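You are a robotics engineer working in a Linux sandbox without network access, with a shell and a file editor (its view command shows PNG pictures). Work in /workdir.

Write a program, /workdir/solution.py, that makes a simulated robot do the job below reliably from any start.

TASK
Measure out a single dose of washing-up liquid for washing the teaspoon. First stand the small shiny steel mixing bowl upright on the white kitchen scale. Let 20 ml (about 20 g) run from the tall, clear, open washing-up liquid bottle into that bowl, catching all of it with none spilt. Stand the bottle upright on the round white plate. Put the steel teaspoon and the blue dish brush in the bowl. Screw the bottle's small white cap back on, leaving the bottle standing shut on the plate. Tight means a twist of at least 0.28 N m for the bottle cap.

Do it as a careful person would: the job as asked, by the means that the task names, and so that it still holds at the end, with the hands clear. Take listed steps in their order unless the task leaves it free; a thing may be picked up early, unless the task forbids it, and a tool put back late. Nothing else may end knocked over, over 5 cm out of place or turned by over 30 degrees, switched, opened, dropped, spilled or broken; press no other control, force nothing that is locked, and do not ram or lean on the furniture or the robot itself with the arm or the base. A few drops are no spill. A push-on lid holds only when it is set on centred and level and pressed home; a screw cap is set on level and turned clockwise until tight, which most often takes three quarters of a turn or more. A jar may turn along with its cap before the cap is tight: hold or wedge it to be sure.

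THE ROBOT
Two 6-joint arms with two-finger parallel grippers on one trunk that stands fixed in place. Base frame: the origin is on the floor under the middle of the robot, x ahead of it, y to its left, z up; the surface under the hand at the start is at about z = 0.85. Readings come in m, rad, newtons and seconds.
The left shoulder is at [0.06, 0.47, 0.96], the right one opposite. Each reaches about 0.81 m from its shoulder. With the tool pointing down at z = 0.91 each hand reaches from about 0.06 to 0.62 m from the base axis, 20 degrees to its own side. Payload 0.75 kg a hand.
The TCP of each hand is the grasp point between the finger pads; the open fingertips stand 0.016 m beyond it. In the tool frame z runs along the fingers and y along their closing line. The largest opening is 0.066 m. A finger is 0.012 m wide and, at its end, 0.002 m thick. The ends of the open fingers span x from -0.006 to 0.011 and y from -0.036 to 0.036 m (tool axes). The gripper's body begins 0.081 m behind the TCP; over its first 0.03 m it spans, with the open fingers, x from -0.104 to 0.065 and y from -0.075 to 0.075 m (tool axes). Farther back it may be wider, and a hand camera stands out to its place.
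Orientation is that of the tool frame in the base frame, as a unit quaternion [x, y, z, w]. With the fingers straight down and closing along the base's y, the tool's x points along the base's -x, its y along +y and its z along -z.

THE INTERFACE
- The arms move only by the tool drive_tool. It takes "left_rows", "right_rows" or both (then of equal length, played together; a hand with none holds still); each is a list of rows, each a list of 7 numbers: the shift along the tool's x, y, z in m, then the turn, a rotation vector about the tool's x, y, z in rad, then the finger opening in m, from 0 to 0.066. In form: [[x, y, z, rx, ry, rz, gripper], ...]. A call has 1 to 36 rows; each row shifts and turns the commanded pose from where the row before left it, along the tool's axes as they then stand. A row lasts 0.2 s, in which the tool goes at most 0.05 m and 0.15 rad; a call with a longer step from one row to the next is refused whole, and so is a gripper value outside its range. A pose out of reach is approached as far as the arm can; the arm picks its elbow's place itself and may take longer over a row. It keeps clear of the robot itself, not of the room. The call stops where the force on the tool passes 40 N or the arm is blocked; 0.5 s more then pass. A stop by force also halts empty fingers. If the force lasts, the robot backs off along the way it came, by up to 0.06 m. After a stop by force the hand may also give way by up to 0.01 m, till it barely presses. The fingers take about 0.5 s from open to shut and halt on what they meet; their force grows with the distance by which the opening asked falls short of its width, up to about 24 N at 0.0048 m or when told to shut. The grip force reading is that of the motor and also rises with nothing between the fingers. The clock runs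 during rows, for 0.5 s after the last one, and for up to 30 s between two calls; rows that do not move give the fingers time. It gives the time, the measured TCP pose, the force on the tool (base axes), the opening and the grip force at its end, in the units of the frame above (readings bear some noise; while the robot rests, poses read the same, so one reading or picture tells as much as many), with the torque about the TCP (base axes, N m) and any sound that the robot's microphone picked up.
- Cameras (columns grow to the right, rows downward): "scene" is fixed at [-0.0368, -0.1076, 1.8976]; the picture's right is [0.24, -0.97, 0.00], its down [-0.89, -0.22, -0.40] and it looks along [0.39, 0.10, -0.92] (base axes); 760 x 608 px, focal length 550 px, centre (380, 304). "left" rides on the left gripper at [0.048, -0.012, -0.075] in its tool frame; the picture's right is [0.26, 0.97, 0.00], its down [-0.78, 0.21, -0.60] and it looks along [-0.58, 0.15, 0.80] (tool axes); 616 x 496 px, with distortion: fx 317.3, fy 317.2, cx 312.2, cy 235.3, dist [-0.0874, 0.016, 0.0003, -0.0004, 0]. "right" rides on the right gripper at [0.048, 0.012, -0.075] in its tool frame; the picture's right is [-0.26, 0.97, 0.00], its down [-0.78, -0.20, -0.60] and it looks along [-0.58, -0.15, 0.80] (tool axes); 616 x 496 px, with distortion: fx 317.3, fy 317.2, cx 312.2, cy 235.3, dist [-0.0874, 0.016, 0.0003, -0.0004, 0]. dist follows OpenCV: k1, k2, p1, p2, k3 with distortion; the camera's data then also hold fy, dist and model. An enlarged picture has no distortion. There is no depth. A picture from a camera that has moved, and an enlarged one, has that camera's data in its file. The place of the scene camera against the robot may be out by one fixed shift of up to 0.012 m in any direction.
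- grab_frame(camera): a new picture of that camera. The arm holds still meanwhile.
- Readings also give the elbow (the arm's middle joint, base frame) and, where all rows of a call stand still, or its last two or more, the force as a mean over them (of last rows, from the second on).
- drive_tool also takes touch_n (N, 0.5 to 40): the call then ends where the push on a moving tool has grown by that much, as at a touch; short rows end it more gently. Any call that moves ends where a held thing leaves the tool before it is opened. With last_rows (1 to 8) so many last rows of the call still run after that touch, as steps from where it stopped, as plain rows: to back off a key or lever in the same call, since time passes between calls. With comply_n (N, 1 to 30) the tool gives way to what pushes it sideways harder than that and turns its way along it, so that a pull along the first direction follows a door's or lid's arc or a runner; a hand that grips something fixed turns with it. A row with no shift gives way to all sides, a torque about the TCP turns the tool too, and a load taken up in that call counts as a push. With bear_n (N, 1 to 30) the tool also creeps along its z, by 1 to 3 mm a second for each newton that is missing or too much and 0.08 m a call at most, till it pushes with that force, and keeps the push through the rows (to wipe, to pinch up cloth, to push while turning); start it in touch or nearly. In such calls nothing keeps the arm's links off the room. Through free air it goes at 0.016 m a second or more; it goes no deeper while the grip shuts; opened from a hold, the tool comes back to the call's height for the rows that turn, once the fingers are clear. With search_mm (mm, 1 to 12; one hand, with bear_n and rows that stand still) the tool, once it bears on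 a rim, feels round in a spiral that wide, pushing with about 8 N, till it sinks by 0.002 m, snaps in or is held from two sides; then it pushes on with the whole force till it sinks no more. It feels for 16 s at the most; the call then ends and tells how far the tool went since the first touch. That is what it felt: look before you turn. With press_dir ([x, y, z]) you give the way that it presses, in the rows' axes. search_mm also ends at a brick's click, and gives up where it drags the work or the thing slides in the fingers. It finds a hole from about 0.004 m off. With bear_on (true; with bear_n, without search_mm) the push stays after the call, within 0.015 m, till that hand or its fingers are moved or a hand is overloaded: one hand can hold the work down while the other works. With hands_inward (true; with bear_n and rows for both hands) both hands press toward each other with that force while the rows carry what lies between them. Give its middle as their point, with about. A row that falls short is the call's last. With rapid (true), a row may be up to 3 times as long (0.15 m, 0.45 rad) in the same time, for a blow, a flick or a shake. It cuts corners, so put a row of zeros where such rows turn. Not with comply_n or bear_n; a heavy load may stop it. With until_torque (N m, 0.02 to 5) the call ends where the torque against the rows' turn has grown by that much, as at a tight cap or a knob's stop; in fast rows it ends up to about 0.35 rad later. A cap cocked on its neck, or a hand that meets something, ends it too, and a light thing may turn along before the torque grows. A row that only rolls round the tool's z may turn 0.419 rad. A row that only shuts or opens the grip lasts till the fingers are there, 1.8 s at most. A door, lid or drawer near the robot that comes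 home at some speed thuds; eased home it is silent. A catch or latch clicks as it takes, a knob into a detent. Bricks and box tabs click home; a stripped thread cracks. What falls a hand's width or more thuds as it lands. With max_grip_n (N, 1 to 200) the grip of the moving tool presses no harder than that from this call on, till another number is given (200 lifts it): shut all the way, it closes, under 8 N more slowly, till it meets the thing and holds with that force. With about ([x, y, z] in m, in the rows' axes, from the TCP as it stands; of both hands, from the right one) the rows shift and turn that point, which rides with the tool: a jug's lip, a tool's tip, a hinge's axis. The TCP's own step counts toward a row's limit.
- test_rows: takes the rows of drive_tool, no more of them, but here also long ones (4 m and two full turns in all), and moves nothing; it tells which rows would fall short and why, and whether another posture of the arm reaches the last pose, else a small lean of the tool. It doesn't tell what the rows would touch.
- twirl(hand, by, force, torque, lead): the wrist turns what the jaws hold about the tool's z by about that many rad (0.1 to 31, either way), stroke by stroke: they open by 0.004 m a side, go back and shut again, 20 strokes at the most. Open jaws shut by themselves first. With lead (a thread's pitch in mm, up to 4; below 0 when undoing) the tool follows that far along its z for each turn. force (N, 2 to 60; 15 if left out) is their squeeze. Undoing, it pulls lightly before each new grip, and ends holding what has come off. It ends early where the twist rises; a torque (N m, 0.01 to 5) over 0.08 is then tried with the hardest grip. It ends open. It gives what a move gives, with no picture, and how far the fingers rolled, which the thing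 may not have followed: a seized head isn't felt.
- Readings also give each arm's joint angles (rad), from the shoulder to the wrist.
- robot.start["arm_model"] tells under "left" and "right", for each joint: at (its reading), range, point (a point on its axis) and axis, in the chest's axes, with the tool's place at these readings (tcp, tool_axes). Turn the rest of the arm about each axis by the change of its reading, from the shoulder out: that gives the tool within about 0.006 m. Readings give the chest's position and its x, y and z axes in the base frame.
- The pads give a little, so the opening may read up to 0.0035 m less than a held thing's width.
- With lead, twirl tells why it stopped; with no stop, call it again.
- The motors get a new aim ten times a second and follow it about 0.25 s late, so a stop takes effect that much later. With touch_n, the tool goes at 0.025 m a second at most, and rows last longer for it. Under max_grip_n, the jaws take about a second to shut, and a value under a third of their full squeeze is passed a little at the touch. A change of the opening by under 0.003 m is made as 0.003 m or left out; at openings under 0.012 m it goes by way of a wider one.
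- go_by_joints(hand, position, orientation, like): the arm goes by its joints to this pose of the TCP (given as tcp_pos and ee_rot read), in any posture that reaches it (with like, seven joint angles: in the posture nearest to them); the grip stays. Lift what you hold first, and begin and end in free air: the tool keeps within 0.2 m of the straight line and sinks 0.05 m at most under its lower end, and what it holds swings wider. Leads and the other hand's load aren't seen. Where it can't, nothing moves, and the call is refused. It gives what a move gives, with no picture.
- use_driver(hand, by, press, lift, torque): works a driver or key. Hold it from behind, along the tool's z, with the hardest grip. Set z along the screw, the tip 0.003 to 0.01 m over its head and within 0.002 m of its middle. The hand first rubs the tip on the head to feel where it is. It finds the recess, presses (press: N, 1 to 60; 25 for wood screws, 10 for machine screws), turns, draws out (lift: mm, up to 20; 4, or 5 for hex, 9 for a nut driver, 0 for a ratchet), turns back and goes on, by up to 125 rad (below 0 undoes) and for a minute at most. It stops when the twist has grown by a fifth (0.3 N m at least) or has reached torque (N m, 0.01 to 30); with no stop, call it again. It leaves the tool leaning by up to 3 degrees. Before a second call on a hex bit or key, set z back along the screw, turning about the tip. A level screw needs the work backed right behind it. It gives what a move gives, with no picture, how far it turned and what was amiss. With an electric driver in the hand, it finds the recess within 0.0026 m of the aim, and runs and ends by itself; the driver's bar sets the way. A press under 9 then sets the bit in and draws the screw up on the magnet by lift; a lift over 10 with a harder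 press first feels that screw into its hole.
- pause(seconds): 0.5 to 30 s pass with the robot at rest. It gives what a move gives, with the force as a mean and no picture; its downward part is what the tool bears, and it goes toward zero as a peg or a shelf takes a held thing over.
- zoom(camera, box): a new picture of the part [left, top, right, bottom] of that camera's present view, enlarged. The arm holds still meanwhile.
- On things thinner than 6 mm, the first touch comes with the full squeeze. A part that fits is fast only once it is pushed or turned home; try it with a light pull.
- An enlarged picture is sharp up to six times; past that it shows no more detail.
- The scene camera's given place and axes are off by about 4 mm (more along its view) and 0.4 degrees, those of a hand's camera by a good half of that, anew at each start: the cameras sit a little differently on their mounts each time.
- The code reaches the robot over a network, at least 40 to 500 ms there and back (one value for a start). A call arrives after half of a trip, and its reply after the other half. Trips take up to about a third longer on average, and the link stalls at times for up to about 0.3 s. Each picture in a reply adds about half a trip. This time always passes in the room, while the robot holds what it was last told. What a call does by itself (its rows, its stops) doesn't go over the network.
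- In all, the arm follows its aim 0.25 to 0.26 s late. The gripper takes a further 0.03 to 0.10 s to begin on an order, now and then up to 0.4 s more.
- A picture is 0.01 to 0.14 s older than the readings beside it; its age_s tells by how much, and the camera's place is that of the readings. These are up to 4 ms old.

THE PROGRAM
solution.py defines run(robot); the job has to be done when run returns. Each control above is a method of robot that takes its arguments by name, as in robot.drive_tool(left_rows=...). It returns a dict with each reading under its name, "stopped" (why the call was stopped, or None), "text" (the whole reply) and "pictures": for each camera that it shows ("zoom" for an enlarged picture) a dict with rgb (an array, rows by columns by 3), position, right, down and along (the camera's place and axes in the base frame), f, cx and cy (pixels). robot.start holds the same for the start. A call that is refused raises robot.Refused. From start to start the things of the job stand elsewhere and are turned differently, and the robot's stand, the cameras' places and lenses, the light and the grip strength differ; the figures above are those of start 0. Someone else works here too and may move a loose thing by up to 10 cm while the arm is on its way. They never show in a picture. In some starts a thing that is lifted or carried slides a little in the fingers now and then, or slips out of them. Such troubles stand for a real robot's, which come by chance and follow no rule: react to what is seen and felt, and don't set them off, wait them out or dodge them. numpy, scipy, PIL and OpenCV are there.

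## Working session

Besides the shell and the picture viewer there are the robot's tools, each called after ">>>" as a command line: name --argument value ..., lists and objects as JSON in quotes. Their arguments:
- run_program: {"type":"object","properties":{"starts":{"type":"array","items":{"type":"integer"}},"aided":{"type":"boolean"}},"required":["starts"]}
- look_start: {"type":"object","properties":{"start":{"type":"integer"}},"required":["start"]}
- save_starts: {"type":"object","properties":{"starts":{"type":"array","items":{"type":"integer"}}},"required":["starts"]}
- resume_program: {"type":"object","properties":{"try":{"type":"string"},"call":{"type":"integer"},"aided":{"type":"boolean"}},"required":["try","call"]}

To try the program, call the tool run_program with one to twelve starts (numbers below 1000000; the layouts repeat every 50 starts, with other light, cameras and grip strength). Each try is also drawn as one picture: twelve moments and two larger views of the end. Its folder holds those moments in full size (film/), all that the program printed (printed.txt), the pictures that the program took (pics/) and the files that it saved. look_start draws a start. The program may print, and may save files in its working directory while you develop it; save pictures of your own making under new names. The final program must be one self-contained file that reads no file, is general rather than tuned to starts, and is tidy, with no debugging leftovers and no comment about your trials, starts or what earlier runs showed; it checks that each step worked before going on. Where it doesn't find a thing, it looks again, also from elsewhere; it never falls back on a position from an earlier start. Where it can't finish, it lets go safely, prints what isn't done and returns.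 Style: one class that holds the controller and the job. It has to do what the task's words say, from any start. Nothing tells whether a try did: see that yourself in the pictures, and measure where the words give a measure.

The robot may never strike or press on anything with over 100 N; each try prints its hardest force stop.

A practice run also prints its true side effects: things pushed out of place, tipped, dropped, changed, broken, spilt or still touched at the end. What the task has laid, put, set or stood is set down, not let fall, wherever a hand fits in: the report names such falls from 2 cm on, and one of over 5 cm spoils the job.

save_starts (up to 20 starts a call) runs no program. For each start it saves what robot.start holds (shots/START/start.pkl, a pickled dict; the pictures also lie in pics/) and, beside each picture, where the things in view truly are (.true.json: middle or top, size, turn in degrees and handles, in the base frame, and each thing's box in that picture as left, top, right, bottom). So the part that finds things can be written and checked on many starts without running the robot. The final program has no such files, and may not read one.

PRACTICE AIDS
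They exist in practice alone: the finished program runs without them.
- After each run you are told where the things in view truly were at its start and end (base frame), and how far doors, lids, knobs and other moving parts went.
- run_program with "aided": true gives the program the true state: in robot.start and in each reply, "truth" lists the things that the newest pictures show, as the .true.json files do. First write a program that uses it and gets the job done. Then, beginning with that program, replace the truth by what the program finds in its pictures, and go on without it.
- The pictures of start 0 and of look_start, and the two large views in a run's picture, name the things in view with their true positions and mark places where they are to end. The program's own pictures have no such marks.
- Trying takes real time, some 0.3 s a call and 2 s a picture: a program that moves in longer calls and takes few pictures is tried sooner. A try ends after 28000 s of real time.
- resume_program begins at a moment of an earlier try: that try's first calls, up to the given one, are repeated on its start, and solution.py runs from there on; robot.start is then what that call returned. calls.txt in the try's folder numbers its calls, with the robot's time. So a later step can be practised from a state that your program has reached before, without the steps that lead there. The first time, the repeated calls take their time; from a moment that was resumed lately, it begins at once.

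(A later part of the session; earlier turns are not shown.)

```bash
cd /workdir && cat mk.sh && wc -l src/*.py && cat src/f_job.py
```

```text
#!/bin/bash
cd /workdir; cat src/[a-y]_*.py > tmp/core.py
if [ -n "$1" ]; then cat tmp/core.py dev/hooks.py dev/$1.py > solution.py; else cat tmp/core.py src/z_run.py > solution.py; fi
python3 -m py_compile solution.py && wc -l solution.py
  141 src/a_head.py
  389 src/b_motion.py
  258 src/c_camera.py
  121 src/d_edges.py
  150 src/d_finding.py
   96 src/e_handling.py
  528 src/f_job.py
    4 src/z_run.py
 1687 total

    # ------------------------------------------------------------------ the steps of the job

    def survey(self):
        """Find the things and calibrate the cameras and the arms."""
        for hand in HANDS:
            self.park(hand)
        scale = self.find("scale")
        self.obstacles["rest"] = [(*self.spot(scale, [x, y, 0])[:2], radius, COUNTER + height) for x, y, radius, height in TAKEN]
        for name in ("bowl", "plate", "bottle"):
            self.find(name)
        self.draw_map()
        for hand in HANDS:
            self.calibrate(hand)
            self.park(hand)
        for name in ("scale", "bowl", "plate", "bottle", "brush", "spoon", "cap"):
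            with contextlib.suppress(RuntimeError):
                self.find(name)

    def bowl_on_scale(self):
        return self.apart(self.find("bowl"), self.found["scale"]) < 0.035

    def stand_bowl(self):
        """Take the bowl by its rim and stand it on the scale, unless it stands there."""
        def grips(bowl):
            toward = self.bearing(SHOULDER["left"] - bowl[:3])
            carried = self.about_z(self.bearing(SHOULDER["left"] - scale[:3]) - toward)
            for swing, lean, roll in itertools.product(np.arange(-60, 61, 15) * DEG, np.arange(-30, 31, 10) * DEG, (-90 * DEG, 90 * DEG)):
                axes = self.tool(toward + swing + np.pi, 78 * DEG, roll) @ self.about_y(lean)
                rim = 0.099 * self.heading(toward + swing) + 0.09 * UP
                stretch = np.linalg.norm(scale[:3] + 0.05 * UP + carried @ (rim - HAND * axes[:, 2]) - SHOULDER["left"])
                yield (0.3 * abs(swing) + 0.5 * abs(lean) + 20 * max(stretch - 0.57, 0),
                       [(bowl[:3] + rim - 0.06 * axes[:, 2], axes), (bowl[:3] + rim, axes)])

        def settings():
            for aside, yaw in itertools.product((0, 0.008, 0.016), np.arange(-60, 61, 10) * DEG):
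                point, axes = self.holding_at("left", self.spot(scale, [0, aside, PAN_HEIGHT]), self.found["bowl"][3] + yaw)
                yield 25 * aside + 0.2 * abs(yaw), [(point + 0.035 * UP, axes), (point, axes)]

        if self.bowl_on_scale():
            return
        scale = self.find("scale")
        self.move("left", *self.approach_open("left", "bowl", grips, 0.05), within=0.002)
        self.lift("left", "bowl", 0.055)
        over, (point, axes) = self.choose("left", settings(), ["scale"], from_here=True)[1]
        self.move("left", over, step=0.015)
        self.check_grip("left", "bowl")
        self.lower("left", point, axes, 0.018, 0.001)
        self.let_go("left", 0.035, -0.06 * axes[:, 2])
        self.park("left")
        if not self.bowl_on_scale():
            raise RuntimeError("the bowl isn't on the scale")

    def approach_bowl(self, hand, plans, touch=()):
        poses = self.approach(hand, "bowl", plans, touch)
        if self.found["bowl"][2] == COUNTER:
            raise RuntimeError("the bowl has left the scale")
        return poses

    def work_place(self):
        """The nearest place for the plate at which the left hand reaches the bottle and the right one its neck."""
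        plate, scale = self.found["plate"][:3], self.found["scale"]
        places = plate + np.array([[x, y, 0] for x in np.arange(-0.2, 0.051, 0.005) for y in np.arange(-0.1, 0.3, 0.005)])
        left, right = (np.linalg.norm((places - SHOULDER[hand])[:, :2], axis=1) for hand in HANDS)
        faults = (left - 0.785).clip(0) + (right - 0.4).clip(0) + (scale[0] + FRONT_EDGE + 0.05 - places[:, 0]).clip(0)
        for name in set(self.found) & set(self.obstacles) - {"plate"}:
            if self.apart(self.found[name], plate) > 0.06:
                posts = np.array(self.obstacles[name])
                room = (np.linalg.norm(places[:, None, :2] - posts[:, :2], axis=2) - posts[:, 2]).min(1)
                faults += 2 * (PLATE_RADIUS + 0.01 - room).clip(0)
        return places[np.argmin(np.linalg.norm(places - plate, axis=1) + 10 * faults)]

    def slide_plate(self, target):
        """Push the plate, with the bottle on it, to a place with the two fingertips of the right hand."""
        def pushes(plate):
            toward = self.bearing(target - plate[:3])
            for pitch, roll in itertools.product((90, 82, 75, 68, 60, 52), (0, np.pi)):
                axes = self.tool(toward, pitch * DEG, roll)
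                behind = (0.006 + self.tip_depth(axes, OPEN)) * UP - (0.102 + 0.01 * np.cos(pitch * DEG)) * self.heading(toward)
                start = plate[:3] + behind - 0.015 * self.heading(toward)
                yield 0.02 * (90 - pitch), [(start + 0.05 * UP, axes), (start, axes), (plate[:3] + behind, axes)]

        *way_down, (point, axes) = self.approach_open("right", "plate", pushes)
        way = target - self.found["plate"][:3]
        if self.plate_home is None:
            self.plate_home = self.found["plate"][:3]
        self.move("right", *way_down, within=0.003)
        self.move("right", (point + way, axes), step=0.005, free=False)
        for name in ("plate", "bottle") if self.found["bottle"][2] > COUNTER else ("plate",):
            self.note(name, self.found[name] + [*way, 0])
        back = -0.02 * self.heading(self.bearing(way))
        self.move("right", (point + way + back, axes), (point + way + back + 0.05 * UP, axes))
        self.park("right")

    def drag_plate(self, target):
        """Draw the empty plate to a place with the two fingertips of the right hand in its well."""
        def grips(plate):
            toward = self.bearing(target - plate[:3])
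            point = plate[:3] + 0.04 * self.heading(toward) + (PLATE_FLOOR + 0.018) * UP
            for roll in (0, np.pi):
                axes = self.tool(toward, np.pi / 2, roll)
                yield 0, [(point + 0.058 * UP, axes), (point, axes)]

        _, (point, axes) = self.approach_open("right", "plate", grips)
        way = target - self.found["plate"][:3]
        if self.plate_home is None:
            self.plate_home = self.found["plate"][:3]
        self.lower("right", point, axes, 0.012, 0.01)
        way += 0.012 * self.heading(self.bearing(way))
        self.move("right", (point - 0.008 * UP, axes), (point - 0.008 * UP + way, axes), step=0.005, free=False)
        self.note("plate", np.r_[target, 0])
        self.move("right", (point + 0.06 * UP + way, axes), free=False)
        self.park("right")

    def bring_plate_near(self):
        """Slide the plate to where both hands reach a bottle on it, if it stands too far off."""
        for _ in range(3):
            if self.apart(self.find("plate"), self.work_place()) < 0.016:
                break
            (self.slide_plate if self.found["bottle"][2] > COUNTER else self.drag_plate)(self.work_place())

    def return_plate(self):
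        """Slide the plate back to where it stood."""
        for _ in range(3):
            if self.plate_home is None or self.apart(self.find("plate"), self.plate_home) < 0.025:
                return
            self.find("bottle")
            self.slide_plate(self.plate_home)
        raise RuntimeError("the plate isn't back in its place")

    def cap_grips(self, cap, pitches=(90,)):
        toward = self.bearing(cap[:3] - SHOULDER["right"])
        for pitch, swing in itertools.product(pitches, np.array([0, -20, 20, -45, 45, -90, 90]) * DEG):
            axes = self.tool(toward + swing, pitch * DEG)
            point = cap[:3] + (0.005 + self.tip_depth(axes, 0.033)) * UP
            point -= (point[2] - cap[2] - 0.014) * np.tan((90 - pitch) * DEG) * self.heading(toward + swing)
            yield 0.02 * (90 - pitch) + 0.2 * abs(swing), [(point + 0.055 * UP, axes), (point, axes)]

    def handy(self, point):
        """Whether the right hand can take the cap from above at a point while the bottle stands on the plate."""
        plate, shoulder = self.found["plate"][:3], SHOULDER["right"]
        swing = self.wrap(self.bearing(point - shoulder) - self.bearing(plate - shoulder))
        return 0.3 < self.apart(point, shoulder) < 0.54 and swing < -0.33 and self.apart(point, plate) > 0.145

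    def lay_cap_ready(self):
        """Move the cap to the nearest handy place."""
        def settings():
            cap, scale = self.found["cap"], self.found["scale"]
            for x, y in itertools.product(np.arange(FRONT_EDGE + 0.06, FREE_DEPTH, 0.02), np.arange(-0.85, -0.25, 0.02)):
                target = self.spot(scale, [x, y, 0])
                if self.handy(target) and all(self.apart(target, post) > post[2] + 0.08 for post in self.obstacles["rest"]):
                    swing = self.bearing(target - SHOULDER["right"]) - self.bearing(cap[:3] - SHOULDER["right"])
                    point, axes = self.holding_at("right", target, cap[3] + swing)
                    yield 5 * self.apart(target, cap), [(point + 0.05 * UP, axes), (point, axes)]

        self.move("right", *self.approach_open("right", "cap", lambda cap: self.cap_grips(cap, (90, 80, 70, 60, 50))), within=0.0015)
        self.lift("right", "cap", 0.05)
        over, (point, axes) = self.choose("right", settings(), ["counter"], from_here=True)[1]
        self.move("right", over, step=0.02)
        self.check_grip("right", "cap")
        self.lower("right", point, axes, 0.014, 0.003)
        self.let_go("right", 0.035, 0.055 * UP)
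        self.find("cap", ("right", "scene"))
        self.park("right")

    def prepare(self):
        """Make room for the work with two hands before the bottle stands in the way."""
        self.bring_plate_near()
        if not self.handy(self.known("cap")[:3]):
            self.lay_cap_ready()

    @staticmethod
    def wrist_up(q):
        """Whether the wrist is bent the way that leaves its roll free for pouring."""
        return q[4] < 0

    def turn_bottle(self):
        """Turn the standing bottle's length toward the right arm. Its neck is oval and falls in line with the fingers."""
        def grips(bottle):
            neck = bottle[:3] + (BOTTLE_HEIGHT - 0.009) * UP
            angle = self.wrap(self.bearing(neck - SHOULDER["right"]) - bottle[3], np.pi)
            for end, askew, short, pitch in itertools.product((0, np.pi), *np.radians([(0, 20, 40, 55), (0, 10, 25, 45), (0, 10, 20, 30)])):
                first, last = (self.tool(bottle[3] + end + np.sign(angle) * turn, pitch) for turn in (askew, abs(angle) - short))
                if askew <= abs(angle) - short > 0.2:
                    yield (0.6 * askew + 3 * short + pitch,
                           [(neck - 0.07 * first[:, 2], first), (neck, first), (neck, last), (neck - 0.07 * last[:, 2], last)])

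        ready, first, last, clear = self.approach_open("right", "bottle", grips, suits=self.wrist_up)
        self.move("right", ready, first, within=0.003)
        self.grasp("right", "neck")
        self.move("right", last, step=0.006, free=False)
        self.note("bottle", np.r_[self.found["bottle"][:3], self.bearing(last[1][:, 2])])
        self.let_go("right", OPEN, clear[0] - last[0])
        self.park("right")

    def take_bottle(self):
        """Take the bottle across its narrow side, having turned it first if that can't be reached."""
        def grips(bottle):
            for azimuth, height in itertools.product(bottle[3] + np.array([0, np.pi]), (0.15, 0.165)):
                axes = self.tool(azimuth, 0)
                point = bottle[:3] + height * UP + 0.004 * axes[:, 2]
                yield 20 * (height - 0.15), [(point - 0.095 * axes[:, 2], axes), (point, axes), (point + 0.06 * UP, axes)]

        self.grip["right"] = OPEN
        for _ in range(3):
            if self.can("right", grips(self.find("bottle")), ["bottle"], self.wrist_up):
                break
            self.turn_bottle()
        self.move("right", *self.approach("right", "bottle", grips, suits=self.wrist_up)[:2], within=0.002)
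        self.lift("right", "bottle", 0.06)

    def watch_scale(self):
        """Point the left hand's camera at the display."""
        def stations():
            for side in (38, 25, 50, 10):
                toward = self.found["scale"][3] - side * DEG
                point = self.spot(self.found["scale"], DISPLAY) - 0.164 * self.heading(toward) + 0.16 * UP
                yield 0.01 * abs(side - 38), [(point, self.tool(toward, 80 * DEG))]

        self.grip["left"] = OPEN
        self.travel("left", self.choose("left", stations())[0])
        return self.grab("left")

    def pour(self, view, tilt):
        """Dip the tilted bottle again and again, as far as gives a few grams each time, until the scale shows the dose."""
        level, weight = self.joints("right")[5] + tilt, self.weigh(view)
        tilt, running = tilt + 12 * DEG, False
        while weight < self.empty_weight + DOSE and tilt < 117 * DEG:
            self.check_grip("right", "bottle")
            dip, rest = (np.r_[self.joints("right")[:5], level - angle] for angle in (tilt, tilt - 7 * DEG))
            self.follow("right", self.sweep(self.joints("right"), dip, 0.09) + [dip] * 2 + [rest] * 4, free=False)
            gained = self.weigh(view, None if running else weight) - weight
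            if gained < -5:
                raise RuntimeError("the bowl has left the scale")
            weight += gained
            flow = max(gained, 0) + (3 if gained > 0 and not running else 0)
            wanted = np.clip((self.empty_weight + DOSE - weight) / 2.2, 1, 3.5)
            tilt += DEG * (0.6 * (wanted ** 0.67 - flow ** 0.67) + 0.04 * gained)
            running |= gained > 0

    def dose(self):
        """Tip the bottle over the bowl while the left hand's camera reads the scale."""
        def pourings(bowl):
            length = BOTTLE_HEIGHT - self.held["right"][1][0]
            for azimuth in np.arange(-10, 61, 5) * DEG:
                point = bowl[:3] - (length + 0.025) * self.heading(azimuth + np.pi / 2) + 0.185 * UP
                poses = [(point + 0.01 * UP, self.tool(azimuth, 0))] + [(point, self.tool(azimuth, 0, -tilt * DEG)) for tilt in (70, 118)]
                yield abs(azimuth - 15 * DEG), poses

        self.stand_bowl()
        self.take_bottle()
        upright, tipped, _ = self.approach_bowl("right", pourings)
        view = self.watch_scale()
        if self.empty_weight is None:
            self.empty_weight = self.weigh(view)
        self.move("right", tipped, step=0.02, within=0.003)
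        try:
            self.pour(view, 70 * DEG)
        finally:
            self.move("right", tipped, step=0.02, free=False)
            self.ask("pause", seconds=1.5)
            self.move("right", upright, step=0.02, free=False)
        weight = self.weigh(view)
        self.park("left")
        if weight < self.empty_weight + DOSE - 1:
            raise RuntimeError(f"only {weight - self.empty_weight} g ran from the bottle")
        self.weight = weight

    def bottle_on_plate(self):
        return self.apart(self.find("plate"), self.find("bottle")) < 0.03

    def stand_bottle(self):
        """Stand the bottle in the middle of the plate, its length toward the left arm as far as that goes."""
        def settings(plate):
            wanted = self.bearing(plate[:3] - SHOULDER["left"])
            for yaw in np.arange(-180, 180, 5) * DEG:
                point, axes = self.holding_at("right", plate[:3] + PLATE_FLOOR * UP, yaw)
                yield 2 * abs(self.wrap(yaw - wanted, np.pi)), [(point + 0.065 * UP, axes), (point, axes)]

        if "right" not in self.held:
            if self.bottle_on_plate():
                return
            self.take_bottle()
        _, (point, axes) = self.approach("right", "plate", settings)
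        self.check_grip("right", "bottle")
        self.lower("right", point, axes, 0.038, 0.016)
        self.let_go("right", OPEN, -0.085 * axes[:, 2], 0.17 * UP)
        self.park("right")
        if not self.bottle_on_plate():
            raise RuntimeError("the bottle isn't on the plate")

    def layings(self, bowl):
        """Ways to lay what the left hand holds in the bowl; the deeper it lies, the better."""
        _, offset, turn = self.held["left"]
        balls, count = self.gripper("left"), len(self.load["left"])
        draws = np.random.default_rng(0).uniform([-np.pi, -0.3, -1, -0.08, -0.03], [np.pi, 0.8, 1, 0.04, 0.03], (40000, 5))
        axes = Rotation.from_euler("ZYX", draws[:, :3]).as_matrix() @ turn.T
        points = Rotation.from_euler("z", draws[:, :1]).apply(np.c_[draws[:, 3:], 0 * draws[:, 0]]) - axes @ offset
        middles = points[:, None] + balls[:, :3] @ axes.transpose(0, 2, 1)
        across, wall = np.linalg.norm(middles[..., :2], axis=2), np.linspace(0, 0.15, 300)
        needs, gaps = [], np.abs(wall[:, None] - wall)
        for k, radius in enumerate(balls[:, 3] + np.where(np.arange(len(balls)) < count + 2, 0.006, 0.009)):
            rests = (np.interp(wall, *BOWL_INSIDE) + np.sqrt((radius ** 2 - gaps ** 2).clip(0))) * (gaps < radius)
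            needs.append(np.interp(across[:, k], wall, rests.max(1)) - middles[:, k, 2])
        points[:, 2] += np.max(needs, axis=0)
        costs = 60 * (2 * np.max(needs, axis=0) - np.max(needs[:count], axis=0) + middles[:, :count, 2].mean(1))
        points += bowl[:3]
        good = (across[:, count - 1] < 0.09) & ((across[:, :count] < BOWL_RADIUS) | (middles[:, :count, 0] > 0.02)).all(1)
        good &= np.linalg.norm(points + 0.05 * UP - HAND * axes[:, :, 2] - SHOULDER["left"], axis=1) < 0.615
        for k in np.nonzero(good)[0]:
            back = 0.05 * UP - 0.03 * self.heading(self.bearing(bowl[:3] - SHOULDER["left"]))
            yield costs[k], [(points[k] + back + 0.03 * UP, axes[k]), (points[k] + 0.015 * UP, axes[k]), (points[k], axes[k])]

    def bowl_has_gained(self):
        """Whether the scale shows that something has come into the bowl since it was last read."""
        before, self.weight = self.weight, self.weigh(self.watch_scale())
        self.park("left")
        return self.weight > before + 4

    def handle_grips(self, name, place, inward=0.0, steepest=(30, 24)):
        """Grips on a handle, at or inward of its best spot, with the hand leaning along it and canted across it."""
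        along, above, slant, opening = HANDLES[name]
        leans, cants = (np.arange(-most, most + 1, step) * DEG for most, step in zip(steepest, (10, 6)))
        for end, lean, cant in itertools.product((0, np.pi), leans, cants):
            leaning = self.tool(place[3] + end, np.pi / 2 - lean)
            axes = leaning @ self.turn([cant, 0, 0])
            point = self.spot(place, [along + inward, 0, 0]) + leaning @ [-0.002, 0, 0.008] - 0.016 * axes[:, 2]
            point[2] = COUNTER + above + self.tip_depth(axes, opening)
            yield abs(lean * np.cos(end) - slant) + 4 * abs(cant) + 1.5 * (end == 0), [(point + 0.055 * UP, axes), (point, axes)]

    def take_by_handle(self, name, wide=OPEN, **limits):
        """Take the spoon or the brush with the left hand. For the flat spoon, the fingertips feel for the counter."""
        _, above, _, opening = HANDLES[name]
        ready, (point, axes) = self.approach_open("left", name, lambda place: self.handle_grips(name, place, **limits), wide)
        self.grip["left"] = opening
        self.move("left", ready, (point + 0.014 * UP, axes))
        self.lower("left", point, axes, 0.012, 0.001 if above else 0.012)
        self.lift("left", name, 0.055)

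    def spoon_in_reach(self, place):
        """Whether the left hand could take the spoon by its handle at a place, with a bent elbow and room to spare."""
        touch = "spoon", "counter"
        try:
            q, poses = self.choose("left", self.handle_grips("spoon", place), touch)
        except RuntimeError:
            return False
        return q[2] > 0.6 and self.clearance("left", self.trace("left", poses, q, 0.03, 0.2), touch) > 0.005

    def bring_spoon_near(self):
        """Take the spoon by its neck, with the hand slanting far out, and lay it where its handle is in reach."""
        def settings():
            for place in places:
                point, axes = self.holding_at("left", place[:3], place[3])
                cost = 10 * self.apart(place, SHOULDER["left"]) + 0.5 * abs(place[3] - yaw)
                yield cost, [(point + 0.05 * UP, axes), (point, axes)]

        scale, yaw = self.found["scale"], self.found["spoon"][3]
        places = [np.r_[self.spot(scale, [FRONT_EDGE + 0.055, y, 0]), yaw + turn * DEG]
                  for y in np.arange(-0.16, 0.01, 0.02) for turn in (0, -25, 25, -50, 50)]
        places = list(filter(self.spoon_in_reach, places))
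        if not places:
            return
        self.take_by_handle("spoon", 0.04, inward=0.045, steepest=(50, 42))
        over, (point, axes) = self.choose("left", settings(), ["counter"], from_here=True)[1]
        self.move("left", over)
        self.check_grip("left", "spoon")
        self.lower("left", point, axes, 0.014, 0.002)
        self.let_go("left", 0.022, 0.055 * UP)
        self.park("left")

    def put_in_bowl(self, name):
        """Take the spoon or the brush by its handle and lay it in the bowl."""
        if self.weight is None:
            raise RuntimeError("the dose has to come first")
        if name in self.taken_at:
            self.stand_bowl()
            if self.bowl_has_gained():
                return
        place = self.find(name)
        if name == "spoon" and not self.spoon_in_reach(place):
            self.bring_spoon_near()
        self.take_by_handle(name)
        poses = self.approach_bowl("left", self.layings, ["scale", "spoon"])
        self.check_grip("left", name)
        self.move("left", *poses[:2], step=0.01, within=0.003)
        self.move("left", poses[2], step=0.005, free=False)
        self.check_grip("left", name)
        balls = self.body("left", self.joints("left"))[:len(self.load["left"])]
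        self.part_with("left")
        self.obstacles[name] = np.c_[balls[:, :2], balls[:, 3] + 0.03, balls[:, 2] + balls[:, 3] + 0.01]
        self.fingers("left", self.gap("left") + 0.016)
        self.move("left", *poses[1::-1], free=False)
        if not self.bowl_has_gained():
            raise RuntimeError(f"the {name} isn't in the bowl")

    def put_spoon_in(self):
        self.put_in_bowl("spoon")

    def put_brush_in(self):
        self.put_in_bowl("brush")

    def steady_bottle(self):
        """Hold the standing bottle with the left hand, and bear on it a little, or the arm would creep up with it."""
        def grips(bottle):
            toward = self.bearing(bottle[:3] - SHOULDER["left"])
            askew = self.wrap(bottle[3] - toward, np.pi)
            for share, short in itertools.product((1, 0.75, 0.5, 0.25), (0, 0.005, 0.01, 0.015)):
                axes = self.tool(toward + share * askew, 0)
                point = bottle[:3] + 0.125 * UP - short * axes[:, 2]
                if (1 - share) * abs(askew) < 20 * DEG:
                    yield 3 * (1 - share) * abs(askew) + 30 * short, [(point - 0.085 * axes[:, 2], axes), (point, axes)]

        def firm(q):
            return abs(q[3]) < 1.7

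        self.grip["left"] = OPEN
        if not self.can("left", grips(self.find("bottle")), ["bottle"], firm):
            self.take_bottle()
            self.stand_bottle()
        self.move("left", *self.approach("left", "bottle", grips, suits=firm), step=0.008, within=0.0015)
        self.grasp("left", "bottle")
        point, axes = self.pose("left")
        self.move("left", (point - 0.004 * UP, axes), free=False)

    def top_of_bottle(self):
        """Roughly where the mouth of the held bottle is. The bottle leans as it is shifted, so its top moves most."""
        standing = self.found["bottle"]
        fit, held = self.locate("bottle", self.cameras["scene"], standing)
        return standing[:3] + BOTTLE_HEIGHT * UP + (1.35 * (held - standing)[:3] if fit + EXPECTED > CERTAIN["bottle"] else 0)

    def over_neck(self):
        """The axes of the right tool at the start of a stroke."""
        return self.tool(self.bearing(self.found["bottle"][:3] - SHOULDER["right"]), np.pi / 2, -2.85)

    def set_cap_on(self):
        """Fetch the cap and let it down over the neck."""
        mouth, axes = self.top_of_bottle(), self.over_neck()
        self.move("right", *self.approach_open("right", "cap", self.cap_grips), within=0.001)
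        self.lift("right", "cap", 0.05)
        beside = mouth + 0.018 * UP - axes @ (self.held["right"][1] + [0.03, 0, 0])
        self.travel("right", self.choose("right", [(0, [(beside, axes)])], ["bottle"])[0])
        for _ in range(3):
            self.check_grip("right", "cap")
            self.held["right"] = "cap", self.find_held_cap(), axes.T
            mouth = self.find_mouth(mouth, axes)
            point = self.holding_at("right", mouth, 0)[0]
            self.move("right", (point + 0.014 * UP, axes), step=0.01)
            borne = self.lower("right", point, axes, 0.006, CAP_DEPTH + 0.013, within=0.001)
            if self.pose("right")[0][2] > point[2] - 0.6 * CAP_DEPTH:
                self.roll("right", 0, bear_n=8, search_mm=6)
            if borne and abs(point[2] - CAP_DEPTH - self.pose("right")[0][2]) < 0.4 * CAP_DEPTH:
                return self.part_with("right")
            self.move("right", (point + 0.018 * UP, axes), step=0.006, free=False)
        raise RuntimeError("the cap doesn't go over the neck")

    def regrip_cap(self):
        """Take the cap on the neck in the middle of the fingers, with the wrist rolled back, and bear on it a little."""
        point, axes = self.found["cap"][:3] + 0.019 * UP, self.over_neck()
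        if self.grip["right"] == 0:
            self.fall_in_step("right")
            self.fingers("right", self.gap("right") + 0.016)
            self.follow("right", self.sweep(self.joints("right"), np.r_[self.joints("right")[:5], -2.85], 0.14))
        else:
            self.travel("right", self.choose("right", [(0, [(point + 0.045 * UP, axes), (point, axes)])], ["bottle", "cap"])[0])
        self.move("right", (point, axes), within=0.001)
        self.grasp("right", "cap")
        self.move("right", (point - 0.006 * UP, axes), free=False)

    def tighten_cap(self):
        """Turn the cap clockwise, stroke by stroke, until the twist is well past tight or the fingers slip on it."""
        readings, twists = [], np.zeros(1)
        for _ in range(3):
            self.regrip_cap()
            while self.joints("right")[5] < 2.7:
                self.roll("right", 0.07 if twists[-1] > 0.08 else 0.2)
                self.check_grip("right", "cap")
                readings.append(self.reading["right_ft_torque"][2])
                twists = readings - np.median(readings[:9])
                if twists[-1] > TIGHT + 0.2 or (twists.max() > TIGHT + 0.02 and twists.argmax() < len(twists) - 4):
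                    return
        raise RuntimeError("the cap doesn't get tight")

    def shut_bottle(self):
        """Screw the cap on with the right hand while the left one keeps the bottle from turning."""
        if not (self.cap_tight and self.cap_on()):
            self.stand_bottle()
            self.bring_plate_near()
            if not self.cap_on() and not self.can("right", self.cap_grips(self.known("cap")), ["cap", "counter"]):
                self.lay_cap_ready()
            self.steady_bottle()
            if not self.cap_on() or self.find("cap")[2] == COUNTER:
                self.set_cap_on()
            self.tighten_cap()
            self.cap_tight, sideways = True, 0.05 * self.pose("right")[1][:, 0]
            self.let_go("right", OPEN, 0.045 * UP, 0.02 * UP + sideways, 0.02 * UP - sideways)
            self.park("right")
            self.let_go("left", OPEN, -0.085 * self.pose("left")[1][:, 2])
            self.park("left")
        if not self.bottle_on_plate() or self.find("cap")[2] == COUNTER:
            raise RuntimeError("the bottle doesn't stand shut on the plate")

    # ------------------------------------------------------------------ the whole job

    def attempt(self, step):
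        """Try a step up to four times, clearing the hands after each mishap. Gives the last mishap, or None."""
        for _ in range(4):
            try:
                return step()
            except (RuntimeError, self.robot.Refused) as trouble:
                mishap = str(trouble)
            for hand in 2 * HANDS[::-1]:
                with contextlib.suppress(RuntimeError, self.robot.Refused):
                    self.clear(hand)
        return mishap

    def do(self):
        """Do the steps in their order, and print those that couldn't be done."""
        mishap = self.attempt(self.survey)
        if mishap:
            print(f"Nothing is done: {mishap}.")
            return
        for step, words in ((self.stand_bowl, "stand the bowl on the scale"), (self.prepare, None),
                            (self.dose, "dose the liquid"), (self.stand_bottle, "stand the bottle on the plate"),
                            (self.put_spoon_in, "put the spoon in the bowl"), (self.put_brush_in, "put the brush in the bowl"),
                            (self.shut_bottle, "screw the cap on"), (self.return_plate, "slide the plate back")):
            mishap = self.attempt(step)
            if mishap and words:
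                print(f"Not done: {words}, as {mishap}.")
```

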